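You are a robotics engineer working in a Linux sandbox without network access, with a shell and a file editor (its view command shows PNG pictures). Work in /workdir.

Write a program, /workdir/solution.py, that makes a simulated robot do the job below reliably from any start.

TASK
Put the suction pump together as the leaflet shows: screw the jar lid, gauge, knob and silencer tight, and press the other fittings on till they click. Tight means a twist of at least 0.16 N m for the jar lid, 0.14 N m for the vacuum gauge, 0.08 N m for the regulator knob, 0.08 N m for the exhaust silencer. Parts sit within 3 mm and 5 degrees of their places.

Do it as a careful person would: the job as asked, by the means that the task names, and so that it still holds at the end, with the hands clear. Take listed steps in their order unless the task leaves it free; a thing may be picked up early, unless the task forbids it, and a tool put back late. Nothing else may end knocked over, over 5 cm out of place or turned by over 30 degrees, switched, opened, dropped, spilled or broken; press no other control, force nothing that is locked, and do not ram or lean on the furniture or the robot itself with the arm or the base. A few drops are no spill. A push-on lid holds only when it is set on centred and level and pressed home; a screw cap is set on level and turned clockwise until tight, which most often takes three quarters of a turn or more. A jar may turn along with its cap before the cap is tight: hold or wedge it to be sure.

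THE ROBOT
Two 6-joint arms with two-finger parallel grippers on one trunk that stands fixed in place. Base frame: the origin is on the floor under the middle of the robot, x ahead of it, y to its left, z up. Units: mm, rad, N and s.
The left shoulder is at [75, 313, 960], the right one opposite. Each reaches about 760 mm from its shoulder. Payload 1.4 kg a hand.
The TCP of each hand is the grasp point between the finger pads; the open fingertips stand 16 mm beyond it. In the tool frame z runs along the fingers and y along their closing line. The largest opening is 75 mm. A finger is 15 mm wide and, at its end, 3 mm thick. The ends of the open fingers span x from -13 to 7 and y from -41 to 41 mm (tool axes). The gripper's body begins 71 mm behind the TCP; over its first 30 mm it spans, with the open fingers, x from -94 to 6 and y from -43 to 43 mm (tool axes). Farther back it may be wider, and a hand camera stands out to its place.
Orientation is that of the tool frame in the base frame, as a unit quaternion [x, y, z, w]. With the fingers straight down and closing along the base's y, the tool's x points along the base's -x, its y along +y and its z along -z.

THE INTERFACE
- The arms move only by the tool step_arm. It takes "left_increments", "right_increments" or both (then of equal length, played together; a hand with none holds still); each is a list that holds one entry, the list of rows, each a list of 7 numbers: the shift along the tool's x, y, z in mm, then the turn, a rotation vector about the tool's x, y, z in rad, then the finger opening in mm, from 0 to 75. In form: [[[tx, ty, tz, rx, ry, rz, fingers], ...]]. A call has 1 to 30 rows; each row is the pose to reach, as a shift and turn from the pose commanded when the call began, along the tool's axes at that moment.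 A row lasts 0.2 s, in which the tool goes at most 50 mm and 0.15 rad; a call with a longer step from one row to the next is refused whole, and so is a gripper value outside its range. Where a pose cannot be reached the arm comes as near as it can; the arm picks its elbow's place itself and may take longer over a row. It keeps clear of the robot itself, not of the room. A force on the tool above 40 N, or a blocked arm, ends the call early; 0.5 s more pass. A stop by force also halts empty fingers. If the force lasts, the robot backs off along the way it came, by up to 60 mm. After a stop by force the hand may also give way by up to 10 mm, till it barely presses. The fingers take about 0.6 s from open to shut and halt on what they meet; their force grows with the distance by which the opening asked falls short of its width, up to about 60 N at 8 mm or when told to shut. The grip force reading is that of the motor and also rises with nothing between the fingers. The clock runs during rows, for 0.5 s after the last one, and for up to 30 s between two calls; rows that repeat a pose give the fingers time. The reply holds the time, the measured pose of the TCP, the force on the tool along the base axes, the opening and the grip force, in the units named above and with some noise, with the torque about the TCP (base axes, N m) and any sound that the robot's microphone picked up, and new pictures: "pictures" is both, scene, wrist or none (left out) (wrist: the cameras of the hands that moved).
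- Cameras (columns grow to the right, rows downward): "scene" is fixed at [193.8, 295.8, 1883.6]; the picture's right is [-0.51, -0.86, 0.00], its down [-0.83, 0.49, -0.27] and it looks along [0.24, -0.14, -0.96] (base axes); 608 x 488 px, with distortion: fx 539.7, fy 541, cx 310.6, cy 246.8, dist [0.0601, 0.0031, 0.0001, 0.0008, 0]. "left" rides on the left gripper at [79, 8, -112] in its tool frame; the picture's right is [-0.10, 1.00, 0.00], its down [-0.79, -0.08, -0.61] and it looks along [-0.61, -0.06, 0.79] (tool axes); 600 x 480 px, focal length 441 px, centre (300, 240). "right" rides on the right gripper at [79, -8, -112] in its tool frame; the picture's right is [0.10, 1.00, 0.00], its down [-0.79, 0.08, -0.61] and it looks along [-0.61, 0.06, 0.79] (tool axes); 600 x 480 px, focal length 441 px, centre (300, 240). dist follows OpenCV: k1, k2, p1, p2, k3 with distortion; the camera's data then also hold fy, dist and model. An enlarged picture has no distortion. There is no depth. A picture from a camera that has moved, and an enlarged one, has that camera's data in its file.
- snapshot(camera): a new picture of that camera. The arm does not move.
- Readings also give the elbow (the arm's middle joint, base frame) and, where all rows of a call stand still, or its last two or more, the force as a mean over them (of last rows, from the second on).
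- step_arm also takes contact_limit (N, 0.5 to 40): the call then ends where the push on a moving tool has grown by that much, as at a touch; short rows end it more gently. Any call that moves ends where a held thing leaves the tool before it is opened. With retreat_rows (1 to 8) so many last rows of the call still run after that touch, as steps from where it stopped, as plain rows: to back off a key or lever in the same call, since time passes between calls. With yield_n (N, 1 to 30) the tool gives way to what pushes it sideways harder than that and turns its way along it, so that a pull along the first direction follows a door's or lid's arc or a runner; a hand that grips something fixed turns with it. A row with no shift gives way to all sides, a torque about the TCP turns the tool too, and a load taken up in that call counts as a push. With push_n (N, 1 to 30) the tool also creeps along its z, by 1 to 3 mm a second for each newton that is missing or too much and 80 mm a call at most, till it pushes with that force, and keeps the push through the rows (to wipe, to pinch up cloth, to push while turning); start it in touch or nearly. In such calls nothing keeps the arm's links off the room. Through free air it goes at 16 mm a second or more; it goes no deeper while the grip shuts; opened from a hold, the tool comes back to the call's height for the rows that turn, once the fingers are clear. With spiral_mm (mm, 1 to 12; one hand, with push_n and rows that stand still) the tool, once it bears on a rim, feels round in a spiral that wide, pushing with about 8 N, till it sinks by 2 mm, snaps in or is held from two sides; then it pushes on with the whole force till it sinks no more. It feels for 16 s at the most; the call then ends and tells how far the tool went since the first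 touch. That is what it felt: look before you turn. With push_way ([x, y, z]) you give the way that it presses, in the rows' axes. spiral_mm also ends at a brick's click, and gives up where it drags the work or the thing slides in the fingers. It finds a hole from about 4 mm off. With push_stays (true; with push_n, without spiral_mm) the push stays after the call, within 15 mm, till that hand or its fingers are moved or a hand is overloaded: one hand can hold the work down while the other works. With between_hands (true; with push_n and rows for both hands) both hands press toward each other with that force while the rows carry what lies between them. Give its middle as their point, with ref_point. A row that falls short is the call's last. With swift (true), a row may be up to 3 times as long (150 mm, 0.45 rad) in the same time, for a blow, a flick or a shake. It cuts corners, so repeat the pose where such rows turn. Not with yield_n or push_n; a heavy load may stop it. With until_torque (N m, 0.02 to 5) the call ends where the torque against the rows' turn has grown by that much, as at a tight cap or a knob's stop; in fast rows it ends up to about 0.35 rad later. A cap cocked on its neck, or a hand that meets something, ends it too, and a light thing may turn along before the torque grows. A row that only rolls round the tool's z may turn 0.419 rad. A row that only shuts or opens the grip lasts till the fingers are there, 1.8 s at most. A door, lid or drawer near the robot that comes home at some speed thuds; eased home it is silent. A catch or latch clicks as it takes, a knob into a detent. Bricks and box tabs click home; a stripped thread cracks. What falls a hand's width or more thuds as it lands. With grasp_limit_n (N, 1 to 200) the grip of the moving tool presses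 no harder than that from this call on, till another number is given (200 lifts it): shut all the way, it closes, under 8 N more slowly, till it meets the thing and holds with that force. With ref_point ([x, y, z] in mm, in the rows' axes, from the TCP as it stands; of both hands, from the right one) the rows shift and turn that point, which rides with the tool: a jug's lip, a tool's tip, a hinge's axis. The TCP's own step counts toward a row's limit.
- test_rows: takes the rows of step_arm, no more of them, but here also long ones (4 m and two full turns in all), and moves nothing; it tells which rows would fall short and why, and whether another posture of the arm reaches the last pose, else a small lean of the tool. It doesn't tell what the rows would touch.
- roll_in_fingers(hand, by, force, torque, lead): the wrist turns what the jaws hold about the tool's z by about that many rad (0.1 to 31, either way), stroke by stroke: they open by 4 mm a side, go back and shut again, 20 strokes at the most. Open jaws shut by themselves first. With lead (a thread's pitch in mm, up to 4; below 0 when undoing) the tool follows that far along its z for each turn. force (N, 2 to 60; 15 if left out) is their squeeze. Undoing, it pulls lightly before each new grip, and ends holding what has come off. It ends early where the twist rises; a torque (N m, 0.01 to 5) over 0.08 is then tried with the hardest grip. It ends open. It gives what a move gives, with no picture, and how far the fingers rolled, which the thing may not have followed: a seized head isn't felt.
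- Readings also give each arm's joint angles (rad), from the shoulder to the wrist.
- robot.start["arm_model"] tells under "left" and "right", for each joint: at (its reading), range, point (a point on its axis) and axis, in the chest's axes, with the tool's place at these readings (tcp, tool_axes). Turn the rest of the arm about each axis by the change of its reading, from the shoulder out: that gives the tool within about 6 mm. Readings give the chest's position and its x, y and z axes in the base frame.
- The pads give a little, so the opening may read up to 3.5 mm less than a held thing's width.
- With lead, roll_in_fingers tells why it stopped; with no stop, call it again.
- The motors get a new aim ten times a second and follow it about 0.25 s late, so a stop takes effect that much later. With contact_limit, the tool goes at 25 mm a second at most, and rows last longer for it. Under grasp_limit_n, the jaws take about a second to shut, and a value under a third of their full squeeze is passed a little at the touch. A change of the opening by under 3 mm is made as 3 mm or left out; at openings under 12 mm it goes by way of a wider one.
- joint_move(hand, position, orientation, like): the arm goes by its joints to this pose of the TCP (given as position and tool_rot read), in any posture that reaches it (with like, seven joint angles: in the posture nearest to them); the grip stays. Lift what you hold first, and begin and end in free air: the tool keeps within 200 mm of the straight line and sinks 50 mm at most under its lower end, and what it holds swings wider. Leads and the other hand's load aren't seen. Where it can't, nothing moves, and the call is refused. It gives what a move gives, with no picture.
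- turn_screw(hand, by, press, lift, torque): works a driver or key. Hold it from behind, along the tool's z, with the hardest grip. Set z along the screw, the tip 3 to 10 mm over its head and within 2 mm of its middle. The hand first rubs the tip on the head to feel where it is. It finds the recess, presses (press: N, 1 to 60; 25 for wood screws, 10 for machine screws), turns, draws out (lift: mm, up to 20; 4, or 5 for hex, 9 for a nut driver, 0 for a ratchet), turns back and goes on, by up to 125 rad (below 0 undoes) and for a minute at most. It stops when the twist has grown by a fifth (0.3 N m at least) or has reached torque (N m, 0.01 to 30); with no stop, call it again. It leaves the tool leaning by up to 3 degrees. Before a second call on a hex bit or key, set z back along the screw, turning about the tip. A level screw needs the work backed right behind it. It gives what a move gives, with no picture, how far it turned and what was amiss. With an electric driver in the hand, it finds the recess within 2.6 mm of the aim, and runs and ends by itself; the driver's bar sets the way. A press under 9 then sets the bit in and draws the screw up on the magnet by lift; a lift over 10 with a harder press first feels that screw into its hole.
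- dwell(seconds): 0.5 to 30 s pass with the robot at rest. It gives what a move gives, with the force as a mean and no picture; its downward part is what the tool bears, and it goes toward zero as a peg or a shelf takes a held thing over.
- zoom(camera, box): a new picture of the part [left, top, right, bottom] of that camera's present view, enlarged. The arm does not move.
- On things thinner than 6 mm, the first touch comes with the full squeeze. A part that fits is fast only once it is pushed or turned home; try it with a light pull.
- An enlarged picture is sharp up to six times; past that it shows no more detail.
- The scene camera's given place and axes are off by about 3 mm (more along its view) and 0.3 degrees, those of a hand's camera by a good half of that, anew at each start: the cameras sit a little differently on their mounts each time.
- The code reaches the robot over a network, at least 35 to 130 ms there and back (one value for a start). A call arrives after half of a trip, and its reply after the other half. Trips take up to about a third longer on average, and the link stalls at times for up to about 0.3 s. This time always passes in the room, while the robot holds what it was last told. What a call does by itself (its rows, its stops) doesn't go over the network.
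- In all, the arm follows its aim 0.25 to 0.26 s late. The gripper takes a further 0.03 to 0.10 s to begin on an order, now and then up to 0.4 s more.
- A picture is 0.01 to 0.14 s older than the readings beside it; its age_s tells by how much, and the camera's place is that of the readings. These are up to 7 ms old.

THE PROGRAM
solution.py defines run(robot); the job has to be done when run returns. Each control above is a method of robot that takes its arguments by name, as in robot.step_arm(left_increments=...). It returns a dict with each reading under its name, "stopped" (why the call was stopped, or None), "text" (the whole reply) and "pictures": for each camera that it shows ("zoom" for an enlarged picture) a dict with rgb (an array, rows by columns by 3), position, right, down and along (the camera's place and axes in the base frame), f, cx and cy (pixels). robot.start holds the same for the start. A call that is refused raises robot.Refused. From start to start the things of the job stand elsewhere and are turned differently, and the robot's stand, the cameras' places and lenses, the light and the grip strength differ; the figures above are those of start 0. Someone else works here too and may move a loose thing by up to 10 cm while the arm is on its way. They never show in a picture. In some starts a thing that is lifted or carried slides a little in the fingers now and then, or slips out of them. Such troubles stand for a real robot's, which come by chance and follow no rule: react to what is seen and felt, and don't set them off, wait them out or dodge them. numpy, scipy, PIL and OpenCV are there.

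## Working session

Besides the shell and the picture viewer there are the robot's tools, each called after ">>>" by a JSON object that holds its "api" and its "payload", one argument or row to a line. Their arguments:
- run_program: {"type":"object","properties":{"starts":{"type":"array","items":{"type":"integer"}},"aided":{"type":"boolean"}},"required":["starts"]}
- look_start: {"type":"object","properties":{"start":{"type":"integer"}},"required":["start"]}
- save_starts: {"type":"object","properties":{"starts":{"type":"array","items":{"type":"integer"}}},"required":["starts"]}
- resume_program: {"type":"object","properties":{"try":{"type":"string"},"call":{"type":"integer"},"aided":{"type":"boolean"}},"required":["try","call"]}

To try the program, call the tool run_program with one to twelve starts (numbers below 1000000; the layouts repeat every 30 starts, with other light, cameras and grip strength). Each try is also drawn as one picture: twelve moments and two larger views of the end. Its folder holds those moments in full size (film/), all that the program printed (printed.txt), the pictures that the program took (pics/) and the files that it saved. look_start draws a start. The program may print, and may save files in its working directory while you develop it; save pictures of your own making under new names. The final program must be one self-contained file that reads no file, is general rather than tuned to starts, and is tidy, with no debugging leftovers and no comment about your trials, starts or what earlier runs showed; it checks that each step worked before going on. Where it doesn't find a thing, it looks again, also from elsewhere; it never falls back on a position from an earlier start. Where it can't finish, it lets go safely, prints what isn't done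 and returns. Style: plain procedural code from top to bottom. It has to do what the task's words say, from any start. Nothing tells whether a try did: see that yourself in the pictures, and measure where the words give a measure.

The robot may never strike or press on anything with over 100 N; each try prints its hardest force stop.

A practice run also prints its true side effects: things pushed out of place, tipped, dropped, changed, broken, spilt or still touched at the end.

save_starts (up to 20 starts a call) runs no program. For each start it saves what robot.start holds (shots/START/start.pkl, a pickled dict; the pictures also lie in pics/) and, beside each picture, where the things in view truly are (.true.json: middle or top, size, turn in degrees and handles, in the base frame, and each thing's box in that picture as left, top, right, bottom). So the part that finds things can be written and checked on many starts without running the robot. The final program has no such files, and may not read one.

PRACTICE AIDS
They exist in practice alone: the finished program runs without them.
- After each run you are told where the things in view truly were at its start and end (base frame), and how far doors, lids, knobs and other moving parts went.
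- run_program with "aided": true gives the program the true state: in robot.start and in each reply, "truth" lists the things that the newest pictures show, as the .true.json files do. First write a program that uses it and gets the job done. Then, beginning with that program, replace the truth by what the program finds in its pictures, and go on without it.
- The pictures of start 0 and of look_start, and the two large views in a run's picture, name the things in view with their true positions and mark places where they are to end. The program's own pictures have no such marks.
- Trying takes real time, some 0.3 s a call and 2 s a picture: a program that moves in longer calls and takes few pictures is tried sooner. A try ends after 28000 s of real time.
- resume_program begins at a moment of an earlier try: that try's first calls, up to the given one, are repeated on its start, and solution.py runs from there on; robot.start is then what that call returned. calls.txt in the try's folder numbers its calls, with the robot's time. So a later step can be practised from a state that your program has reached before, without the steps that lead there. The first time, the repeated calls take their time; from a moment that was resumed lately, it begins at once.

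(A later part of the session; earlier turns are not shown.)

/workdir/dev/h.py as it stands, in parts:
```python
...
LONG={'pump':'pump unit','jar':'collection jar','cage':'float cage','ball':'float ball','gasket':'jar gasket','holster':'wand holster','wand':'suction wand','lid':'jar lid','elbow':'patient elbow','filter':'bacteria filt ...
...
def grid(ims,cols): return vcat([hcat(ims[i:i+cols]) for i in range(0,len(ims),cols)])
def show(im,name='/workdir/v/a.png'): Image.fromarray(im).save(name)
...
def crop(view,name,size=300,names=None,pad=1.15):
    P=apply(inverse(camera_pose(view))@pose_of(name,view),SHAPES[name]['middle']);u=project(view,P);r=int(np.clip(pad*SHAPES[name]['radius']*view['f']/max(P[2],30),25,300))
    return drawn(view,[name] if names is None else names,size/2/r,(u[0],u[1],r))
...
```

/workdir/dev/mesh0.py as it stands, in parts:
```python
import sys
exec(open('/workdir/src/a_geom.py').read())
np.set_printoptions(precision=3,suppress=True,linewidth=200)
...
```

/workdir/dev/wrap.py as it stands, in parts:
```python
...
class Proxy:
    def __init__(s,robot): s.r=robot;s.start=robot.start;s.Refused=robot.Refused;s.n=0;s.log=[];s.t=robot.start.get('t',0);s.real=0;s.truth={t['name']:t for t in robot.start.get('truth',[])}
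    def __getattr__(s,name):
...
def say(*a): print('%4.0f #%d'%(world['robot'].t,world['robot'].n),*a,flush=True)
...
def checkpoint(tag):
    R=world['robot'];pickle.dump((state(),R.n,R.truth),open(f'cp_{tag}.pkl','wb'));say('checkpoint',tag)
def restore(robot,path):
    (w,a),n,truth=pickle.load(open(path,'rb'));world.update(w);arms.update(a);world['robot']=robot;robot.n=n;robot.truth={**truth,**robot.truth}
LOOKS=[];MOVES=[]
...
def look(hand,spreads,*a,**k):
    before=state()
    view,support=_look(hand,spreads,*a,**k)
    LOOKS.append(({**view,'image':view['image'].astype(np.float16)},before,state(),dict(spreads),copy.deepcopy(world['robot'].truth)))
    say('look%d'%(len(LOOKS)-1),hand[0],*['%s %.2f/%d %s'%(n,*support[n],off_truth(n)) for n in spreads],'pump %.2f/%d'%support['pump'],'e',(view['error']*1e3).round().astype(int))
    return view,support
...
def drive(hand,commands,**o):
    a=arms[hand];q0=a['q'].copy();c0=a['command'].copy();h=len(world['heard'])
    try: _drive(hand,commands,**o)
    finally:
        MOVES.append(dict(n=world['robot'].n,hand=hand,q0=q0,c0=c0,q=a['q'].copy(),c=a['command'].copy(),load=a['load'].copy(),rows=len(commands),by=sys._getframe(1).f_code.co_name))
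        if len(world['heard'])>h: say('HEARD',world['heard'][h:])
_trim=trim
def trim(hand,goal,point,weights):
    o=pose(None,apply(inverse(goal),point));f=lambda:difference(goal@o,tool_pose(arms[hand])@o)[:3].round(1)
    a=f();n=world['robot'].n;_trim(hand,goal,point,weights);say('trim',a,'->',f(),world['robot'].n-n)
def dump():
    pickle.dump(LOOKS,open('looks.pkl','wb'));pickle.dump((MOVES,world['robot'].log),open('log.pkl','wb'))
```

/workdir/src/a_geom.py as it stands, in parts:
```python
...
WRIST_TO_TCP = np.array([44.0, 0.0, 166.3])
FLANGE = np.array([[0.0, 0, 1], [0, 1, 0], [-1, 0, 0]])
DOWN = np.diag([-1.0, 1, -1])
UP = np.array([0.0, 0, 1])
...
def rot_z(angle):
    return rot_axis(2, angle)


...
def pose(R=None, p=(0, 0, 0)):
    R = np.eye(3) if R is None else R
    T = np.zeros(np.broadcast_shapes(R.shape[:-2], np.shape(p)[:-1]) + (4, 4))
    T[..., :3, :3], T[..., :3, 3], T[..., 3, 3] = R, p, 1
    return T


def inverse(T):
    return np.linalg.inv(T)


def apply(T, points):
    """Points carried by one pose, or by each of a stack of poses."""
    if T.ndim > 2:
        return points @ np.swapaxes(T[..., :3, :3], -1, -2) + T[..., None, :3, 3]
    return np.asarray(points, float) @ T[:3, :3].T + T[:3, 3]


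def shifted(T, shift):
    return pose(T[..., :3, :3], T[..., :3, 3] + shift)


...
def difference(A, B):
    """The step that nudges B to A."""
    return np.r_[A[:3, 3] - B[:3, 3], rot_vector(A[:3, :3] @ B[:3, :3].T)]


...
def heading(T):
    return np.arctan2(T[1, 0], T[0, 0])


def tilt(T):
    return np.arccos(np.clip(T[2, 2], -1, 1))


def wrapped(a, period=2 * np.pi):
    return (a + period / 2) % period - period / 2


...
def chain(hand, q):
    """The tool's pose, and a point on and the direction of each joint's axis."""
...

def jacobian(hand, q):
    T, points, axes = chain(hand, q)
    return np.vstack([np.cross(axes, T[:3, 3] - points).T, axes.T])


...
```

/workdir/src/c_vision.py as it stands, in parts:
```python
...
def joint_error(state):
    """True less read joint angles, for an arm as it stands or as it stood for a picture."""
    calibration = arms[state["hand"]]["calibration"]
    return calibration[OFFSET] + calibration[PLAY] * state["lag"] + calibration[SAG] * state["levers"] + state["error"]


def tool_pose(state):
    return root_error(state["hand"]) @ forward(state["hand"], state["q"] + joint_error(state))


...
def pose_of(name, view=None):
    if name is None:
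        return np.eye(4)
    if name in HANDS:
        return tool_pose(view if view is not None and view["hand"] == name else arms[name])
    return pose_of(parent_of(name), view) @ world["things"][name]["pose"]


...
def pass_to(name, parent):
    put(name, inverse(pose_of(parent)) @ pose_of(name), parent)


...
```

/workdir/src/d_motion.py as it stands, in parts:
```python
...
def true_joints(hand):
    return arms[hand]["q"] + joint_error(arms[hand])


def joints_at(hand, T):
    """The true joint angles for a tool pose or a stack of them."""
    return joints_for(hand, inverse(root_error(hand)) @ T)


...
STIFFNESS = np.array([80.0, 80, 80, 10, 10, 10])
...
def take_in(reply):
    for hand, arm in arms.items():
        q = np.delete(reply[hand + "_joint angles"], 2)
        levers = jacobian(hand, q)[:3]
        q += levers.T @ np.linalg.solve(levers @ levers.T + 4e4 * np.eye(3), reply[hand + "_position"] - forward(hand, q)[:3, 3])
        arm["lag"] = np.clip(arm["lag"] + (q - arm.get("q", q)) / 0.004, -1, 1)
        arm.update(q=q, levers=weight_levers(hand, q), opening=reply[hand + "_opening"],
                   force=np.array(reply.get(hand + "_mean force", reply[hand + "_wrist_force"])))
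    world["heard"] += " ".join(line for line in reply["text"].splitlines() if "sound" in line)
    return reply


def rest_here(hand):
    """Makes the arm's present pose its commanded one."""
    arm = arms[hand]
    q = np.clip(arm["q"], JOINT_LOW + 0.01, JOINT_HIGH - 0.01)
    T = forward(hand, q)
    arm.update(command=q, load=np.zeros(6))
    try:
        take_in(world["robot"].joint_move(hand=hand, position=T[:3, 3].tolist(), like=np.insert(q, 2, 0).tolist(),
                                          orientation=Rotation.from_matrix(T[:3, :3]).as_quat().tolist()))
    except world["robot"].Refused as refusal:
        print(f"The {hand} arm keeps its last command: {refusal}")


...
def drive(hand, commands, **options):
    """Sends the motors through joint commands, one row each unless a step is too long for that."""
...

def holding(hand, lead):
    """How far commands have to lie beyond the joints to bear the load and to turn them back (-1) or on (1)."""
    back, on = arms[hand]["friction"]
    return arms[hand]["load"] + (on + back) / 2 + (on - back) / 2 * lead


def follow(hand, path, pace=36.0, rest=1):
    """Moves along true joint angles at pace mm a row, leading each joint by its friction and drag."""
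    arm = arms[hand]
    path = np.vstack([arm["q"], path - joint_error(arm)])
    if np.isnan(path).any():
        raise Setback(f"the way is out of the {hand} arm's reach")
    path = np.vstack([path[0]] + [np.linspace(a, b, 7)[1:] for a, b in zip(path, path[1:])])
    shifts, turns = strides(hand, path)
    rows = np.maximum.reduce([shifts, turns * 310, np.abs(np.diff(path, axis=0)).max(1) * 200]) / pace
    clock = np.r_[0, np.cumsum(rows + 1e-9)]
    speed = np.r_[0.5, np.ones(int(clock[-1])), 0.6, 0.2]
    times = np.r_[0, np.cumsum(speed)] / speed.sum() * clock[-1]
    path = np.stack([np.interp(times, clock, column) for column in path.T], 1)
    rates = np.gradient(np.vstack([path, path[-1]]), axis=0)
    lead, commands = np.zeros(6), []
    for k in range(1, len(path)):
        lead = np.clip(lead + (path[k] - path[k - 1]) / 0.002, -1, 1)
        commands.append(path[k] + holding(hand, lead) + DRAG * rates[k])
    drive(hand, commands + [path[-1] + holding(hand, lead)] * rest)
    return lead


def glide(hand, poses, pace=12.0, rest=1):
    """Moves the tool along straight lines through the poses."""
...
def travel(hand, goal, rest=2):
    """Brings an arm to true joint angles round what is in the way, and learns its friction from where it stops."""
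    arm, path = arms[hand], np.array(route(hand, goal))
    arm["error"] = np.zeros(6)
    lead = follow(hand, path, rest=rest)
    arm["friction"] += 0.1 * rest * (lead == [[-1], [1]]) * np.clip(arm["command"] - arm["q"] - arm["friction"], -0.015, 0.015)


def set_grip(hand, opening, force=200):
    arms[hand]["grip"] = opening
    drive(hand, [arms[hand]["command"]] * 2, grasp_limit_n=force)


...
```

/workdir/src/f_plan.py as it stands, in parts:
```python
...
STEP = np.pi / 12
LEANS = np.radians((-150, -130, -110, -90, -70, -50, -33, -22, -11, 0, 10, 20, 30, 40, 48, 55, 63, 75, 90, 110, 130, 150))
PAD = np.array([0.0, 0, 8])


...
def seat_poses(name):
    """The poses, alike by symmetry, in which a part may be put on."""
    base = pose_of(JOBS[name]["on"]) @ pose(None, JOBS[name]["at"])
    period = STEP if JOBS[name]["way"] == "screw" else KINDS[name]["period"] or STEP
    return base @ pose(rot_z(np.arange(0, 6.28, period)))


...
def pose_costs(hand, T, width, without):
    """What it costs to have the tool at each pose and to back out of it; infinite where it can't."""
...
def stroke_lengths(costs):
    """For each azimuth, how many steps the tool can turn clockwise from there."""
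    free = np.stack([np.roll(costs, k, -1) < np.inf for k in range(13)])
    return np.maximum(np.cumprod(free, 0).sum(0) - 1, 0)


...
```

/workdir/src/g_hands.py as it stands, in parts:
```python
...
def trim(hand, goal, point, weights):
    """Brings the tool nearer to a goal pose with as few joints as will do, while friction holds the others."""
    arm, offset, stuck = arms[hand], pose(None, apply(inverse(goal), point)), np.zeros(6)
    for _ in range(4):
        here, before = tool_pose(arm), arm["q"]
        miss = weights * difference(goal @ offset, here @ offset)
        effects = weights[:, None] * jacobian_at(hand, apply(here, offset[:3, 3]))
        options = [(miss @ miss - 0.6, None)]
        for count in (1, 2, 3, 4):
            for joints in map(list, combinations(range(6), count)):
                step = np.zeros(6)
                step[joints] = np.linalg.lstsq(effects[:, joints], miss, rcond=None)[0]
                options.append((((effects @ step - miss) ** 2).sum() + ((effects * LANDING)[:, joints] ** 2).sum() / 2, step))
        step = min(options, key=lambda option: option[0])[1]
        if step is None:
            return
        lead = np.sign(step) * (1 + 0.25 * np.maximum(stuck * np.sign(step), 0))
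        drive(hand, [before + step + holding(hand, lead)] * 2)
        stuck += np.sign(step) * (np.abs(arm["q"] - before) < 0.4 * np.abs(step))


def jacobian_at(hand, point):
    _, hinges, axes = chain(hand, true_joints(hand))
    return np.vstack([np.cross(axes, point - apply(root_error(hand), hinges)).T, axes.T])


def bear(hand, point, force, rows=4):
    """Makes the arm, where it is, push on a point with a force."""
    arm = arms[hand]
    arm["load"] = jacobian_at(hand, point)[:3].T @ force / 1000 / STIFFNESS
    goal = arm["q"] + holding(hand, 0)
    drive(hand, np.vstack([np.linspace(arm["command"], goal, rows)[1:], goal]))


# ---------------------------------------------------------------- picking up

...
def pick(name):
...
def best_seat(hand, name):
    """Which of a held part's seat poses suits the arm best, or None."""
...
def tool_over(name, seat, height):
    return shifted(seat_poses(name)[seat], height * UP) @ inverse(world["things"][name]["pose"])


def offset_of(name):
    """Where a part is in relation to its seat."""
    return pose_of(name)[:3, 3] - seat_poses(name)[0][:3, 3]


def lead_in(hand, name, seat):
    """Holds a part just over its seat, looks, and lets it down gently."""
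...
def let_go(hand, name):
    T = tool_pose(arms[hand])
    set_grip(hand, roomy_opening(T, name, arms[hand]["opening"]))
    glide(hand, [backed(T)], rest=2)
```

```bash
cd /workdir && python - <<'EOF'
s=open('/workdir/src/d_motion.py').read()
a=s.index('def holding');b=s.index('def follow')
s=s[:a]+'''def holding(hand, q, lead=0):
    """The command under which an arm at q keeps up its push and is about to turn each joint back (-1) or on (1)."""
    back, on = arms[hand]["friction"]
    load = jacobian(hand, q + joint_error(arms[hand]), PAD)[:3].T @ arms[hand]["push"] / 1000 / STIFFNESS
    return q + load + (on + back) / 2 + (on - back) / 2 * lead


'''+s[b:]
s=s.replace("path[k] + holding(hand, lead)","holding(hand, path[k], lead)").replace("path[-1] + holding(hand, lead)","holding(hand, path[-1], lead)").replace("load=np.zeros(6)","push=np.zeros(3)")
open('/workdir/src/d_motion.py','w').write(s)
s=open('/workdir/src/a_geom.py').read()
s=s.replace('''def jacobian(hand, q):
    T, points, axes = chain(hand, q)
    return np.vstack([np.cross(axes, T[:3, 3] - points).T, axes.T])''','''def jacobian(hand, q, point=(0, 0, 0)):
    """How each joint shifts a point of the tool, and turns the tool."""
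    T, hinges, axes = chain(hand, q)
    return np.swapaxes(np.concatenate([np.cross(axes, apply(T, np.array([point])) - hinges), axes], -1), -1, -2)''')
s=s.replace("FLANGE = ","PAD = np.array([0.0, 0, 8])\nFLANGE = ",1)
open('/workdir/src/a_geom.py','w').write(s)
s=open('/workdir/src/f_plan.py').read()
s=s.replace("PAD = np.array([0.0, 0, 8])\n","")
open('/workdir/src/f_plan.py','w').write(s)
s=open('/workdir/src/g_hands.py').read()
s=s.replace("jacobian_at(hand, apply(here, offset[:3, 3]))","jacobian(hand, true_joints(hand), offset[:3, 3])").replace("before + step + holding(hand, lead)","holding(hand, before + step, lead)")
a=s.index('def jacobian_at');b=s.index('# ---------------------------------------------------------------- picking')
s=s[:a]+'''def bear(hand, force, rows=4):
    """Makes the arm, where it is, push with a force."""
    arm = arms[hand]
    arm["push"] = force
    goal = holding(hand, arm["q"])
    drive(hand, np.vstack([np.linspace(arm["command"], goal, rows)[1:], goal]))


'''+s[b:]
s+='''

def turned(T, centre, angle):
    """A pose turned about the vertical through a point."""
    return pose(None, centre) @ pose(rot_z(angle)) @ pose(None, -centre) @ T
'''
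open('/workdir/src/g_hands.py','w').write(s)
s=open('/workdir/dev/wrap.py').read()
s=s.replace("load=a['load'].copy()","push=a['push'].copy()").replace("world['robot']=robot;robot.n=n","[a.setdefault('push',np.zeros(3)) for a in arms.values()];world['robot']=robot;robot.n=n")
s=s.replace("        if len(world['heard'])>h: say('HEARD',world['heard'][h:])","        x=[l for l in world['robot'].last['text'].splitlines() if not l.startswith(('left_','right_','chest','t:','left joints','right joints'))]\n        if x: say('TEXT',x)")
open('/workdir/dev/wrap.py','w').write(s)
EOF
cat > solution.py <<'EOF'
exec(open('/workdir/dev/h.py').read());exec(open('/workdir/dev/wrap.py').read())
import traceback
def run(robot):
    robot=Proxy(robot);sys.stdout=open('o.txt','w')
    try:
        restore(robot,'/workdir/runs/021_start2/cp_lidon.pkl')
        name='lid';hand='left';a=arms[hand];c=seat_poses(name)[0][:3,3]
        def tell(tag):
            r=robot.last;robot.snapshot(camera=hand);t=robot.truth[LONG[name]]
            say(tag,'tool %.0f'%np.degrees(heading(tool_pose(a)@pose(rot_z(np.pi/2)))),'lid',t['yaw'],t['foot_top_z'][0],'jar',robot.truth[LONG['jar']]['yaw'],'F',a['force'].round(),'M',r['left_moment'],'g',r['left_grip_force'],'J6 %.0f'%((a['command']-a['q'])[5]*1e3))
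        T0=tool_pose(a);free=pose_costs(hand,turned(T0,c,-STEP*np.arange(24)),58,[name])<np.inf;print(free.astype(int))
        n=int(np.argmin(free))-1;tell('start')
        for stroke in range(4):
            a['push']=-4*UP
            for k in range(0,n-2,3):
                glide(hand,turned(T0,c,-STEP*np.linspace(k+.5,k+3,6)),30);tell('turn')
            bear(hand,0*UP,2);checkpoint('s%d'%stroke)
            set_grip(hand,72)
            glide(hand,turned(T0,c,-STEP*np.linspace(k+2.5,0,20)),36);set_grip(hand,0,30);tell('regrip')
    except Exception: print(traceback.format_exc()[-900:])
    dump();sys.stdout.flush()
EOF
```

```text
(no output)
```

>>> {"api": "resume_program", "payload": {
  "try": "021_start2",
  "call": 179,
  "aided": true
}}

```text
start 2: the program ran to its end; ended at 323 s after 1 calls; force stops 0; side effects: su lid is still touched; picture: runs/022_start2/film.png
truly, at the start (base frame, mm): pump unit middle [493.0, -3.0, 799.0], turned -87.0 degrees; collection jar middle [477.0, 376.0, 794.0], turned -99.0 degrees; float cage middle [591.0, 189.0, 764.0], turned 2.0 degrees; float ball middle [393.0, 211.0, 753.0], turned -89.0 degrees; jar gasket middle [391.0, 296.0, 756.0], turned -89.0 degrees; wand holster middle [572.0, 285.0, 783.0], turned 10.0 degrees; suction wand middle [486.0, -383.0, 813.0], turned -92.0 degrees; jar lid middle [384.0, 376.0, 764.0], turned -89.0 degrees; patient elbow middle [296.0, 234.0, 757.0], turned -89.0 degrees; bacteria filter middle [509.0, -324.0, 763.0], turned 48.0 degrees; link pipe middle [302.0, -277.0, 752.0], turned 170.0 degrees; vacuum gauge middle [394.0, -295.0, 759.0], turned -92.0 degrees; regulator knob middle [434.0, -369.0, 758.0], turned 99.0 degrees;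 exhaust silencer middle [379.0, -237.0, 757.0], turned 94.0 degrees; carrying handle middle [453.0, -278.0, 752.0], turned -86.0 degrees; jar tray middle [396.0, 297.0, 752.0], turned -89.0 degrees
truly, at the end (base frame, mm): pump unit middle [493.0, -3.0, 799.0], turned -87.0 degrees; collection jar middle [489.0, 85.0, 810.0], turned -87.0 degrees; wand holster middle [572.0, 285.0, 783.0], turned 10.0 degrees; suction wand middle [486.0, -383.0, 813.0], turned -92.0 degrees; jar lid middle [488.0, 85.0, 874.0], turned -56.0 degrees; patient elbow middle [296.0, 234.0, 757.0], turned -89.0 degrees; bacteria filter middle [509.0, -324.0, 763.0], turned 48.0 degrees; link pipe middle [302.0, -277.0, 752.0], turned 170.0 degrees; vacuum gauge middle [394.0, -295.0, 759.0], turned -92.0 degrees; regulator knob middle [434.0, -369.0, 758.0], turned 99.0 degrees; exhaust silencer middle [379.0, -237.0, 757.0], turned 94.0 degrees; carrying handle middle [453.0, -278.0, 752.0], turned -86.0 degrees; suction pump leaflet middle [741.0, 43.0, 873.0], turned -93.0 degrees; jar tray middle [395.0, 297.0, 752.0], turned -89.0 degrees; fittings tray middle [389.0, -295.0, 762.0], turned -92.0 degrees
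```

```bash
cd /workdir && cat runs/022_start2/o.txt
```

```text
[1 1 1 1 1 1 1 1 1 1 1 1 1 0 0 0 0 0 0 0 0 0 1 1]
Traceback (most recent call last):
  File "solution.py", line 12, in run
    n=int(np.argmin(free))-1;tell('start')
                             ~~~~^^^^^^^^^
  File "solution.py", line 10, in tell
    say(tag,'tool %.0f'%np.degrees(heading(tool_pose(a)@pose(rot_z(np.pi/2)))),'lid',t['yaw'],t['foot_top_z'][0],'jar',robot.truth[LONG['jar']]['yaw'],'F',a['force'].round(),'M',r['left_moment'],'g',r['left_grip_force'],'J6 %.0f'%((a['command']-a['q'])[5]*1e3))
                                                                                                                                                                                  ~^^^^^^^^^^^^^^^
TypeError: 'function' object is not subscriptable
```

```bash
cd /workdir && sed -i 's/s.real=0;/s.real=0;s.last=robot.start;/' dev/wrap.py
```

```text
(no output)
```

>>> {"api": "resume_program", "payload": {
  "try": "021_start2",
  "call": 179,
  "aided": true
}}

```text
start 2: the program ran to its end; ended at 408 s after 50 calls; force stops 0; side effects: su lid is still touched; picture: runs/023_start2/film.png
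truly, at the start (base frame, mm): pump unit middle [493.0, -3.0, 799.0], turned -87.0 degrees; collection jar middle [477.0, 376.0, 794.0], turned -99.0 degrees; float cage middle [591.0, 189.0, 764.0], turned 2.0 degrees; float ball middle [393.0, 211.0, 753.0], turned -89.0 degrees; jar gasket middle [391.0, 296.0, 756.0], turned -89.0 degrees; wand holster middle [572.0, 285.0, 783.0], turned 10.0 degrees; suction wand middle [486.0, -383.0, 813.0], turned -92.0 degrees; jar lid middle [384.0, 376.0, 764.0], turned -89.0 degrees; patient elbow middle [296.0, 234.0, 757.0], turned -89.0 degrees; bacteria filter middle [509.0, -324.0, 763.0], turned 48.0 degrees; link pipe middle [302.0, -277.0, 752.0], turned 170.0 degrees; vacuum gauge middle [394.0, -295.0, 759.0], turned -92.0 degrees; regulator knob middle [434.0, -369.0, 758.0], turned 99.0 degrees; exhaust silencer middle [379.0, -237.0, 757.0], turned 94.0 degrees; carrying handle middle [453.0, -278.0, 752.0], turned -86.0 degrees; jar tray middle [396.0, 297.0, 752.0], turned -89.0 degrees
truly, at the end (base frame, mm): pump unit middle [493.0, -3.0, 799.0], turned -87.0 degrees; collection jar middle [487.0, 84.0, 812.0], turned -87.0 degrees; suction wand middle [486.0, -383.0, 813.0], turned -92.0 degrees; jar lid middle [485.0, 81.0, 872.0], turned 124.0 degrees; patient elbow middle [296.0, 234.0, 757.0], turned -89.0 degrees; bacteria filter middle [509.0, -324.0, 763.0], turned 48.0 degrees; link pipe middle [302.0, -277.0, 752.0], turned 170.0 degrees; vacuum gauge middle [394.0, -295.0, 759.0], turned -92.0 degrees; regulator knob middle [434.0, -369.0, 758.0], turned 99.0 degrees; exhaust silencer middle [379.0, -237.0, 757.0], turned 94.0 degrees; carrying handle middle [453.0, -278.0, 752.0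], turned -86.0 degrees; suction pump leaflet middle [741.0, 43.0, 873.0], turned -93.0 degrees; jar tray middle [395.0, 297.0, 752.0], turned -89.0 degrees; fittings tray middle [389.0, -295.0, 762.0], turned -92.0 degrees
```

```bash
cd /workdir && cat runs/023_start2/o.txt
```

```text
[1 1 1 1 1 1 1 1 1 1 1 1 1 0 0 0 0 0 0 0 0 0 1 1]
 323 #180 start tool 138 lid -56.0 854.0 jar -87.0 F [ 2. -1.  8.] M [0.2, 0.09, 0.01] g 28.2 J6 -4
 326 #182 turn tool 94 lid -101.0 854.0 jar -88.0 F [-6.  2.  2.] M [0.09, -0.09, 0.09] g 28.3 J6 -15
 329 #184 turn tool 49 lid -146.0 854.0 jar -88.0 F [ 1. -1.  3.] M [0.04, -0.07, 0.11] g 28.3 J6 -16
 332 #186 turn tool 3 lid 169.0 853.0 jar -88.0 F [ 1. -1.  2.] M [0.06, -0.08, 0.09] g 27.6 J6 -13
 335 #188 turn tool -42 lid 124.0 853.0 jar -88.0 F [ 4. -2.  3.] M [-0.07, -0.08, 0.11] g 28.0 J6 -11
 336 #189 checkpoint s0
 347 #194 regrip tool 138 lid 124.0 853.0 jar -88.0 F [ 4. -2.  0.] M [-0.03, -0.01, 0.02] g 28.2 J6 7
 350 #196 turn tool 94 lid 80.0 853.0 jar -88.0 F [-6.  3.  2.] M [0.08, -0.08, 0.07] g 28.7 J6 -16
 353 #198 turn tool 49 lid 34.0 853.0 jar -88.0 F [-2.  1.  0.] M [0.03, -0.02, 0.09] g 28.6 J6 -15
 356 #200 turn tool 4 lid -11.0 852.0 jar -88.0 F [ 4. -3.  5.] M [0.09, -0.11, 0.06] g 28.5 J6 -12
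 359 #202 turn tool -41 lid -56.0 851.0 jar -88.0 F [ 4. -1.  4.] M [-0.12, -0.08, 0.03] g 28.4 J6 -15
 360 #203 checkpoint s1
 369 #207 regrip tool 138 lid -55.0 851.0 jar -87.0 F [ 3. -2. -0.] M [-0.03, -0.03, -0.02] g 26.7 J6 9
 372 #209 turn tool 94 lid -99.0 851.0 jar -88.0 F [-3.  2.  1.] M [0.05, -0.04, 0.07] g 26.5 J6 -15
 376 #211 turn tool 49 lid -144.0 851.0 jar -88.0 F [ 1. -0.  0.] M [0.02, 0.01, 0.05] g 26.1 J6 -13
 379 #213 turn tool 4 lid 171.0 850.0 jar -88.0 F [ 3. -2.  3.] M [0.06, -0.12, 0.04] g 26.8 J6 -15
 382 #215 turn tool -40 lid 127.0 850.0 jar -88.0 F [ 3. -2.  2.] M [-0.03, -0.15, 0.33] g 26.6 J6 -43
 383 #216 checkpoint s2
 393 #221 regrip tool 138 lid 129.0 850.0 jar -87.0 F [ 3. -1.  0.] M [-0.04, -0.01, -0.01] g 26.1 J6 8
 396 #223 turn tool 99 lid 122.0 850.0 jar -88.0 F [-4.  0.  1.] M [0.18, 0.14, 0.89] g 29.0 J6 -104
 400 #225 turn tool 54 lid 122.0 850.0 jar -88.0 F [ 2. -2. -1.] M [0.11, -0.04, 0.86] g 28.6 J6 -103
 403 #227 turn tool 7 lid 122.0 850.0 jar -88.0 F [4. 1. 4.] M [-0.08, 0.18, 0.54] g 28.2 J6 -62
Traceback (most recent call last):
  File "solution.py", line 16, in run
    glide(hand,turned(T0,c,-STEP*np.linspace(k+.5,k+3,6)),30);tell('turn')
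    ~~~~~^^^^^^^^^^^^^^^^^^^^^^^^^^^^^^^^^^^^^^^^^^^^^^^^^^^^
  File "/workdir/src/d_motion.py", line 216, in glide
    follow(hand, joints_at(hand, np.array(path)), pace, rest)
    ~~~~~~^^^^^^^^^^^^^^^^^^^^^^^^^^^^^^^^^^^^^^^^^^^^^^^^^^^
  File "/workdir/src/d_motion.py", line 204, in follow
    drive(hand, commands + [holding(hand, path[-1], lead)] * rest)
    ~~~~~^^^^^^^^^^^^^^^^^^^^^^^^^^^^^^^^^^^^^^^^^^^^^^^^^^^^^^^^^
  File "<string>", line 38, in drive
  File "/workdir/src/d_motion.py", line 176, in drive
    raise Setback(f"the {hand} arm was stopped: {reply['stopped']}")
<run_path>.Setback: the left arm was stopped: stopped in row 10 (left hand): the held thing left the tool; the commanded pose is now the measured one
```

```bash
cd /workdir
cat > solution.py <<'EOF'
exec(open('/workdir/dev/h.py').read());exec(open('/workdir/dev/wrap.py').read())
import traceback
def run(robot):
    robot=Proxy(robot);sys.stdout=open('o.txt','w')
    try:
        restore(robot,'/workdir/runs/023_start2/cp_s2.pkl')
        pass_to('lid','jar');let_go('left','lid');put('lid',pose(rot_z(np.radians(129+87)),(0,0,90)),'jar');look('left',{'lid':SEATED});world['fitted'].append('lid')
        def tell(tag):
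            r=robot.last;robot.snapshot(camera=hand);t=robot.truth[LONG[name]]
            say(tag,'tool %.0f'%np.degrees(heading(tool_pose(a)@pose(rot_z(np.pi/2)))),'part',t['yaw'],t['foot_top_z'][0],t['tilt'],offset_of(name).round(1),'F',a['force'].round(),'M',r[hand+'_moment'],'g',r[hand+'_grip_force'])
        for name in ('knob','gauge','elbow','filter','holster'):
          try:
            hand=pick(name);a=arms[hand];say('picked',name,a['opening'])
            seat=best_seat(hand,name);entry=JOBS[name]['entry']
            travel(hand,joints_at(hand,tool_over(name,seat,entry+25)))
            look(hand,{name:IN_HAND})
            lead_in(hand,name,seat);tell('in lean %.0f'%(180-np.degrees(tilt(tool_pose(a)))));checkpoint(name+'on')
          except Setback as e: print(e);continue
          c=seat_poses(name)[0][:3,3]
          if JOBS[name]['way']=='screw':
            T=tool_over(name,seat,offset_of(name)[2]);w=a['opening'];tight=0
            ring=turned(T,c,STEP*np.arange(24));L=stroke_lengths(pose_costs(hand,ring,w,[name]));print(L)
            end=-L[0];k=0;back=max(j for j in range(13) if L[j]>=min(j+L[0],12) and j+L[0]<=12)
            for stroke in range(9):
                a['push']=-4*UP
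                _d=globals()['drive'];globals()['drive']=lambda h,cs,**o:_d(h,cs,**({'until_torque':0.15} if tight<2 else {}))
                try: glide(hand,turned(T,c,STEP*np.arange(k-.5,(end if tight<2 else k-2)-.1,-.5)),30)
                except Setback as e: print(e);tight+=1
                else: tight+=tight==2
                globals()['drive']=_d
                tell('turn');bear(hand,0*UP,2)
                if tight==3: break
                set_grip(hand,w+16)
                here=wrapped(heading(tool_pose(a)@inverse(T)))/STEP;k=back
                glide(hand,turned(T,c,STEP*np.linspace(here,k,20)),42);set_grip(hand,0,30 if tight<2 else 200)
          else:
            set_grip(hand,0,50)
            for f in (6,12,18,24,30):
                h=len(world['heard']);bear(hand,-f*UP);tell('push %d'%f)
                if 'click' in robot.log[-2][2]['text']: break
            bear(hand,0*UP)
          pass_to(name,JOBS[name]['on']);let_go(hand,name)
          look(hand,{name:SEATED});say('seated',offset_of(name).round(1),robot.truth[LONG[name]]['foot_top_z'])
          world['fitted'].append(name);checkpoint(name)
    except Exception: print(traceback.format_exc()[-900:])
    dump();sys.stdout.flush()
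EOF
```

```text
(no output)
```

>>> {"api": "resume_program", "payload": {
  "try": "023_start2",
  "call": 216,
  "aided": true
}}

```text
start 2: the program ran to its end; ended at 825 s after 222 calls; force stops 0; side effects: su holster is still touched; picture: runs/024_start2/film.png
truly, at the start (base frame, mm): pump unit middle [493.0, -3.0, 799.0], turned -87.0 degrees; collection jar middle [477.0, 376.0, 794.0], turned -99.0 degrees; float cage middle [591.0, 189.0, 764.0], turned 2.0 degrees; float ball middle [393.0, 211.0, 753.0], turned -89.0 degrees; jar gasket middle [391.0, 296.0, 756.0], turned -89.0 degrees; wand holster middle [572.0, 285.0, 783.0], turned 10.0 degrees; suction wand middle [486.0, -383.0, 813.0], turned -92.0 degrees; jar lid middle [384.0, 376.0, 764.0], turned -89.0 degrees; patient elbow middle [296.0, 234.0, 757.0], turned -89.0 degrees; bacteria filter middle [509.0, -324.0, 763.0], turned 48.0 degrees; link pipe middle [302.0, -277.0, 752.0], turned 170.0 degrees; vacuum gauge middle [394.0, -295.0, 759.0], turned -92.0 degrees; regulator knob middle [434.0, -369.0, 758.0], turned 99.0 degrees; exhaust silencer middle [379.0, -237.0, 757.0], turned 94.0 degrees; carrying handle middle [453.0, -278.0, 752.0], turned -86.0 degrees; jar tray middle [396.0, 297.0, 752.0], turned -89.0 degrees
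truly, at the end (base frame, mm): pump unit middle [496.0, -4.0, 799.0], turned -89.0 degrees; collection jar middle [494.0, 84.0, 810.0], turned -89.0 degrees; wand holster middle [545.0, 102.0, 828.0], turned 36.0 degrees; suction wand middle [486.0, -383.0, 813.0], turned -92.0 degrees; jar lid middle [494.0, 84.0, 870.0], turned 127.0 degrees; patient elbow middle [362.0, 139.0, 746.0], turned 65.0 degrees; bacteria filter middle [496.0, 2.0, 868.0], turned 121.0 degrees; link pipe middle [302.0, -277.0, 752.0], turned 170.0 degrees; vacuum gauge middle [457.0, -107.0, 858.0], turned 6.0 degrees; exhaust silencer middle [379.0, -237.0, 757.0], turned 94.0 degrees; carrying handle middle [452.0, -278.0, 752.0], turned -86.0 degrees; suction pump leaflet middle [741.0, 43.0, 873.0], turned -93.0 degrees; jar tray middle [394.0, 295.0, 752.0], turned -88.0 degrees; fittings tray middle [389.0, -295.0, 762.0], turned -92.0 degrees
```

```bash
cd /workdir && cat runs/024_start2/o.txt | cut -c1-210
```

```text
 386 #219 look0 l lid 0.54/299 d[-1.2 -1.2  0.7] tilt 3/0 pump 0.61/457 e [ 1  2  0 -5  5 -2]
 397 #222 look1 r knob 0.33/146 d[-1.  -0.6 -0.6] tilt 0/0 pump 0.00/0 e [ 1  2  1  2 -4  5]
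 399 #223 trim [ 0.1  0.1 -0.6] -> [ 0.1  0.1 -0.6] 0
 403 #225 picked knob 27.0
 410 #227 look2 r knob 0.41/136 d[-0.8 -0.1  0.4] tilt 0/1 pump 0.60/227 e [ 1  3  1 -1  3 -1]
 412 #229 look3 r knob 0.35/135 d[-0.6 -1.3  0.6] tilt 0/1 pump 0.52/197 e [ 0  3  1 -1  4 -1]
 412 #229 trim [-0.4 -0.4 -1.3] -> [-0.4 -0.4 -1.3] 0
 415 #231 in lean 30 tool -178 part -156.0 852.0 0 [-0.  -0.2  8.8] F [-0. -2.  9.] M [-0.1, 0.11, 0.08] g 29.3
 415 #231 checkpoint knobon
[ 9 10  0  0  0  0  0  0  0  0  0  0  0  0  0  0  1  2  3  4  5  6  7  8]
 421 #233 turn tool 47 part 70.0 852.0 0 [ 0.1 -2.7  8. ] F [-3. -3.  4.] M [-0.05, -0.05, 0.05] g 29.1
 439 #240 turn tool 47 part -81.0 851.0 0 [ 2.  -4.2  8.5] F [-3. -3.  4.] M [0.0, -0.11, 0.05] g 28.4
 457 #247 turn tool 47 part 128.0 851.0 0 [ 2.1 -4.2  8.1] F [-3. -4.  2.] M [0.13, -0.14, 0.06] g 28.9
 475 #254 turn tool 48 part -23.0 850.0 0 [ 1.8 -4.   8.8] F [-3. -3.  3.] M [-0.07, -0.05, 0.06] g 28.8
 492 #261 turn tool 48 part -173.0 849.0 0 [ 2.2 -4.2  9.3] F [-2. -3.  2.] M [-0.07, -0.01, 0.01] g 29.0
 511 #268 turn tool 47 part 36.0 849.0 0 [ 1.5 -3.7  8.9] F [-2. -2.  3.] M [0.09, -0.13, 0.01] g 29.0
 528 #275 turn tool 47 part -115.0 848.0 0 [ 1.  -3.5  8.1] F [-3. -2.  4.] M [-0.03, -0.08, 0.02] g 28.7
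 546 #282 turn tool 47 part 94.0 847.0 0 [ 1.8 -4.3  8.4] F [-3. -3.  2.] M [-0.03, -0.05, 0.05] g 29.0
 564 #289 turn tool 48 part -56.0 847.0 0 [ 1.1 -3.6  8.5] F [-2. -3.  3.] M [-0.01, -0.05, 0.02] g 29.1
 577 #296 look4 r knob 0.40/142 d[-1.2 -1.7  0.9] tilt 0/0 pump 0.52/175 e [-1  3  1 -1  5 -1]
 577 #296 seated [-0.4 -1.   4.1] [847.0, 875.0]
 577 #296 checkpoint knob
 582 #298 look5 r gauge 0.54/270 d[ 0.3  0.7 -1. ] tilt 0/0 pump 0.61/61 e [ 1  2  1 -4 -1  1]
 585 #299 trim [-0.  -1.   0.5] -> [-0.  -1.   0.5] 0
 589 #301 picked gauge 42.9
 594 #303 look6 r gauge 0.62/228 d[-0.1  0.2  0.7] tilt 0/0 pump 0.71/331 e [ 0  2  1 -1  4  0]
 596 #305 look7 r gauge 0.55/229 d[-0.3  0.1  0.2] tilt 0/0 pump 0.69/292 e [ 0  3  1 -2  2  1]
 598 #307 trim [0.7 0.9 2.1] -> [-0.2  0.2  1.8] 2
 601 #309 in lean 10 tool -177 part 8.0 846.0 0 [0.4 0.1 3.2] F [1. 0. 6.] M [-0.11, 0.35, 0.04] g 28.1
 601 #309 checkpoint gaugeon
[12 12 12 12  0  0  0  0  0  0  0  0  0  1  2  3  4  5  6  7  8  9 10 11]
 609 #312 turn tool 3 part -172.0 846.0 0 [-2.   0.6  2.8] F [4. 2. 4.] M [-0.24, 0.42, 0.09] g 29.3
 629 #319 turn tool 3 part 9.0 845.0 0 [-1.3  4.   6. ] F [6. 3. 5.] M [-0.31, 0.71, 0.06] g 28.0
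 650 #326 turn tool 3 part -170.0 844.0 0 [-1.2  4.3  5.9] F [6. 2. 6.] M [-0.25, 0.36, 0.06] g 27.6
the right arm was stopped: stopped in row 16 (right hand): the torque grew by the amount asked; the commanded pose is now the measured one
 671 #334 turn tool 6 part 14.0 843.0 0 [-0.3  3.1  5.7] F [-0. -0.  3.] M [-0.13, 0.32, -0.11] g 27.4
the right arm was stopped: stopped in row 3 (right hand): the torque grew by the amount asked; the commanded pose is now the measured one
 683 #341 turn tool 179 part 10.0 843.0 0 [-0.2 -3.6  5.4] F [ 0. -0.  3.] M [0.0, 0.0, -0.13] g 28.0
 691 #347 turn tool 165 part 6.0 843.0 0 [ 0.6 -2.8  3.8] F [4. 0. 8.] M [-0.03, 0.86, 2.02] g 57.7
 696 #351 look8 r gauge 0.62/269 d[-1.3 -0.1  1.9] tilt 0/0 pump 0.68/337 e [ 4  4  2 -2  4 -6]
 696 #351 seated [-0.1 -0.5  1.1] [843.0, 873.0]
 696 #351 checkpoint gauge
 705 #354 look9 l elbow 0.61/84 d[-2.7  1.5 -1.2] tilt 0/0 pump 0.71/63 e [ 2 -1 -1 -2 -1  0]
 711 #359 trim [ 1.8  5.6 -4.6] -> [ 2.5  4.3 -1.7] 4
 715 #361 picked elbow 13.3
 719 #363 look10 l elbow 0.64/49 d[ 0.8 -0.9 -0.4] tilt 4/3 pump 0.68/286 e [ 2  3  1 -2  9 -5]
 721 #365 look11 l elbow 0.59/48 d[ 0.6 -0.5 -1.2] tilt 3/2 pump 0.68/319 e [ 2  6  3 -4  6 -2]
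 726 #369 trim [ 6.6  8.2 -4.8] -> [ 3.5  3.5 -2.5] 4
 728 #371 in lean 11 tool 112 part -53.0 880.0 2 [-4.2 -8.5  2.8] F [ 5. -4.  1.] M [0.06, 0.01, 0.03] g 28.5
 728 #371 checkpoint elbowon
 731 #374 push 6 tool 112 part -54.0 880.0 2 [ -6.8 -12.2   1.3] F [ 3. -1.  0.] M [0.0, -0.04, 0.03] g 58.1
 732 #376 push 12 tool 111 part -54.0 866.0 2 [-16.2 -12.  -12.8] F [ 0. -0.  1.] M [0.01, -0.01, -0.01] g 58.0
 734 #378 push 18 tool 111 part -55.0 834.0 7 [-35.3  -5.  -43.5] F [-0.  0.  0.] M [-0.02, 0.08, 0.03] g 57.9
 735 #380 push 24 tool 109 part -56.0 813.0 10 [-51.6  -3.4 -66.3] F [-2.  0.  9.] M [0.11, -0.37, 0.0] g 57.9
 737 #382 push 30 tool 109 part -57.0 810.0 11 [-51.7  -3.3 -71.7] F [-3.  0. 22.] M [0.06, -1.09, 0.0] g 57.9
 742 #386 look12 l elbow 0.01/88 d[ 56.8 -82.   75. ] tilt 11/90 pump 0.61/402 e [-1 -1 -1 -1  6  2]
 742 #386 seated [-54.8  -7.5 -67.7] [736.0, 756.0]
 742 #386 checkpoint elbow
 755 #390 look13 r filter 0.56/134 d[-0.1 -0.4 -0.6] tilt 44/45 pump 0.54/59 e [ 2  5  1 -6 -3 -2]
 759 #392 trim [-2.7  0.1 -2.6] -> [ 0.7 -0.3 -0.7] 1
 763 #394 picked filter 10.0
 767 #396 look14 r filter 0.48/98 d[-1.1 -1.4  1.1] tilt 3/1 pump 0.53/349 e [ 1  2  0 -9  5  8]
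 769 #398 look15 r filter 0.63/102 d[-0.9 -1.   0.5] tilt 1/4 pump 0.50/361 e [  2   3  -1 -11   3   7]
 774 #402 trim [ 2.8 -2.5  2.5] -> [ 0.4 -0.5 -0.5] 4
 776 #404 in lean 33 tool -119 part 121.0 848.0 4 [-0.2  0.4  6.8] F [-2.  2.  7.] M [-0.01, 0.24, 0.02] g 30.1
 776 #404 checkpoint filteron
 779 #407 push 6 tool -119 part 121.0 848.0 4 [-1.3  0.6  6.3] F [-0.  0.  7.] M [0.02, 0.02, 0.03] g 47.8
 780 #409 push 12 tool -119 part 121.0 847.0 4 [-2.4  0.4  4.5] F [ 2.  1. 10.] M [-0.08, -0.04, 0.01] g 47.5
 782 #411 push 18 tool -119 part 121.0 846.0 4 [-4.4  0.3  1.3] F [ 1.  1. 16.] M [-0.08, -0.13, -0.03] g 47.8
 784 #412 TEXT ['heard: snap']
 784 #413 push 24 tool -119 part 121.0 843.0 4 [-5.6 -0.2 -3.7] F [ 0. -2. 21.] M [0.0, -0.13, 0.04] g 47.6
 785 #415 push 30 tool -119 part 121.0 843.0 4 [ -7.9  -2.5 -11.1] F [-0. -2. 27.] M [0.03, -0.16, 0.04] g 46.6
 790 #419 look16 r filter 0.64/133 d[-0.8 -0.6  1. ] tilt 1/4 pump 0.52/307 e [  0   4   0 -10   4   9]
 790 #419 seated [-0.3  0.3  2.2] [843.0, 893.0]
 790 #419 checkpoint filter
 804 #423 look17 l holster 0.68/199 d[-0.   0.7 -2.4] tilt 0/0 pump 0.00/0 e [ 0  0 -1 -2 -1  0]
 810 #428 trim [ 3.8  8.2 -2.3] -> [ 0.2  9.8 -1. ] 4
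 814 #430 picked holster 23.3
 817 #432 look18 l holster 0.35/125 d[-1.4 -0.9  7.9] tilt 8/1 pump 0.42/87 e [ 2  1  1  2  2 -1]
 820 #434 look19 l holster 0.28/93 d[-0.   3.6 10.4] tilt 3/9 pump 0.08/120 e [ 3  3  2  0 -3  8]
 825 #438 trim [  7.8  16.4 -14.9] -> [ 1.4  5.3 -4.9] 4
the way is out of the left arm's reach
```

```bash
cd /workdir
cat > dev/t3.py <<'EOF'
exec(open('/workdir/dev/h.py').read())
import copy
L=pickle.load(open(glob.glob(f'/workdir/runs/{sys.argv[1]}*/looks.pkl')[0],'rb'));ims=[]
for i in sys.argv[2:]:
    v,(w0,a0),(w,a),sp,tr=L[int(i)];v['image']=v['image'].astype(np.float32);n=list(sp)[0]
    world.clear();world.update(copy.deepcopy(w));arms.update(copy.deepcopy(a))
    print(i,n,difference(w['things'][n]['pose'],w0['things'][n]['pose'])*(1,1,1,57,57,57))
    ims.append(crop(v,n,320))
if os.path.exists('v/a.png'): os.remove('v/a.png')
show(grid(ims,4))
EOF
python dev/t3.py 024 13 14 15 16 2 4 8 18; python - <<'EOF'
import pickle
M,log=pickle.load(open('/workdir/runs/024_start2/log.pkl','rb'))
print([(i+217,r.get('right_opening')) for i,(n,kw,r) in enumerate(log) if 404<i+217<417 and n=='step_arm'])
EOF
```

```text
13 filter [-2.67 -1.61  0.28 -0.05  0.76  0.74]
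14 filter [-2.73 -0.46 -0.86  1.66  0.22  1.07]
15 filter [ 0.05 -0.19 -0.1   0.42 -0.05  0.27]
16 filter [0.37 1.42 1.02 0.21 0.1  0.01]
2 knob [-0.07  0.13  0.09 -0.14 -0.83  0.08]
4 knob [ 0.93  0.07 -6.2  -0.39  0.3  -0.  ]
8 gauge [-1.59 -0.75 -3.45 -0.43  0.62 -0.  ]
18 holster [-10.73  -0.4   -7.8    0.51  -8.63  -0.14]
[(405, 9.6), (406, 9.6), (408, 9.6), (410, 9.6), (412, 9.6), (414, 9.6), (416, 9.6)]
```

View /workdir/v/a.png

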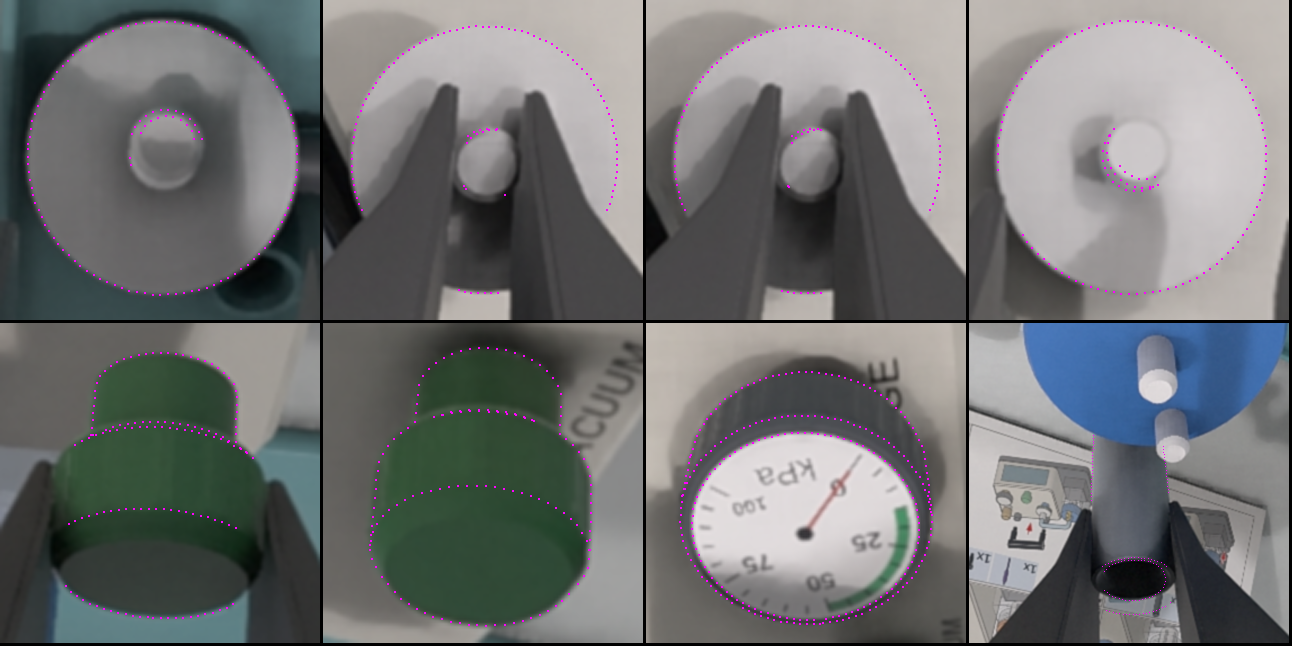

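```bash
cd /workdir && python - <<'EOF'
s=open('/workdir/src/d_motion.py').read()
s=s.replace('''            rest_here(hand)
            raise Setback''','''            for each in HANDS:
                rest_here(each)
            raise Setback''')
s=s.replace('if "sound" in line)','if line.startswith("heard"))')
open('/workdir/src/d_motion.py','w').write(s)
EOF
cat > solution.py <<'EOF'
exec(open('/workdir/dev/h.py').read());exec(open('/workdir/dev/wrap.py').read())
import traceback
def run(robot):
    robot=Proxy(robot);sys.stdout=open('o.txt','w')
    try:
        restore(robot,'/workdir/runs/024_start2/cp_knobon.pkl');name='knob';hand='right';a=arms[hand]
        def tell(tag):
            r=robot.last;robot.snapshot(camera=hand);t=robot.truth[LONG[name]]
            say(tag,'tool %.0f'%np.degrees(heading(tool_pose(a)@pose(rot_z(np.pi/2)))),'part',t['yaw'],t['foot_top_z'][0],t['tilt'],offset_of(name).round(1),'F',a['force'].round(),'M',r[hand+'_moment'])
        T=shifted(tool_pose(a),-offset_of(name));c=seat_poses(name)[0][:3,3]
        for f in (8,14,20): bear(hand,-f*UP);tell('push %d'%f)
        bear(hand,0*UP)
        for i in range(3):
            glide(hand,[shifted(T,17*UP)],4);tell('up')
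            trim(hand,shifted(T,17*UP),pose_of(name)[:3,3],np.array([1.3,1.3,.2,25,25,1]))
            glide(hand,[shifted(T,0*UP)],4);tell('down')
        a['push']=-4*UP
        glide(hand,turned(shifted(T,8*UP),c,STEP*np.linspace(.2,1.5,4)),20);tell('ccw')
    except Exception: print(traceback.format_exc()[-900:])
    dump();sys.stdout.flush()
EOF
```

```text
(no output)
```

>>> {"api": "resume_program", "payload": {
  "try": "024_start2",
  "call": 231,
  "aided": true
}}

```text
start 2: the program ran to its end; ended at 444 s after 30 calls; force stops 0; side effects: su knob is still touched; picture: runs/025_start2/film.png
truly, at the start (base frame, mm): pump unit middle [493.0, -3.0, 799.0], turned -87.0 degrees; collection jar middle [477.0, 376.0, 794.0], turned -99.0 degrees; float cage middle [591.0, 189.0, 764.0], turned 2.0 degrees; float ball middle [393.0, 211.0, 753.0], turned -89.0 degrees; jar gasket middle [391.0, 296.0, 756.0], turned -89.0 degrees; wand holster middle [572.0, 285.0, 783.0], turned 10.0 degrees; suction wand middle [486.0, -383.0, 813.0], turned -92.0 degrees; jar lid middle [384.0, 376.0, 764.0], turned -89.0 degrees; patient elbow middle [296.0, 234.0, 757.0], turned -89.0 degrees; bacteria filter middle [509.0, -324.0, 763.0], turned 48.0 degrees; link pipe middle [302.0, -277.0, 752.0], turned 170.0 degrees; vacuum gauge middle [394.0, -295.0, 759.0], turned -92.0 degrees; regulator knob middle [434.0, -369.0, 758.0], turned 99.0 degrees; exhaust silencer middle [379.0, -237.0, 757.0], turned 94.0 degrees; carrying handle middle [453.0, -278.0, 752.0], turned -86.0 degrees; jar tray middle [396.0, 297.0, 752.0], turned -89.0 degrees
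truly, at the end (base frame, mm): pump unit middle [494.0, -3.0, 799.0], turned -87.0 degrees; collection jar middle [489.0, 85.0, 810.0], turned -88.0 degrees; float cage middle [489.0, 85.0, 848.0], turned -13.0 degrees; wand holster middle [572.0, 285.0, 783.0], turned 10.0 degrees; suction wand middle [486.0, -383.0, 813.0], turned -92.0 degrees; jar lid middle [489.0, 85.0, 870.0], turned 128.0 degrees; patient elbow middle [296.0, 234.0, 757.0], turned -89.0 degrees; bacteria filter middle [509.0, -324.0, 763.0], turned 48.0 degrees; link pipe middle [302.0, -277.0, 752.0], turned 170.0 degrees; vacuum gauge middle [394.0, -295.0, 759.0], turned -92.0 degrees; regulator knob middle [446.0, -43.0, 866.0], turned -154.0 degrees; exhaust silencer middle [379.0, -237.0, 757.0], turned 94.0 degrees; carrying handle middle [453.0, -278.0, 752.0], turned -86.0 degrees; fittings tray middle [389.0, -295.0, 762.0], turned -92.0 degrees; suction pump leaflet middle [741.0, 43.0, 873.0], turned -93.0 degrees; jar tray middle [395.0, 297.0, 752.0], turned -89.0 degrees
```

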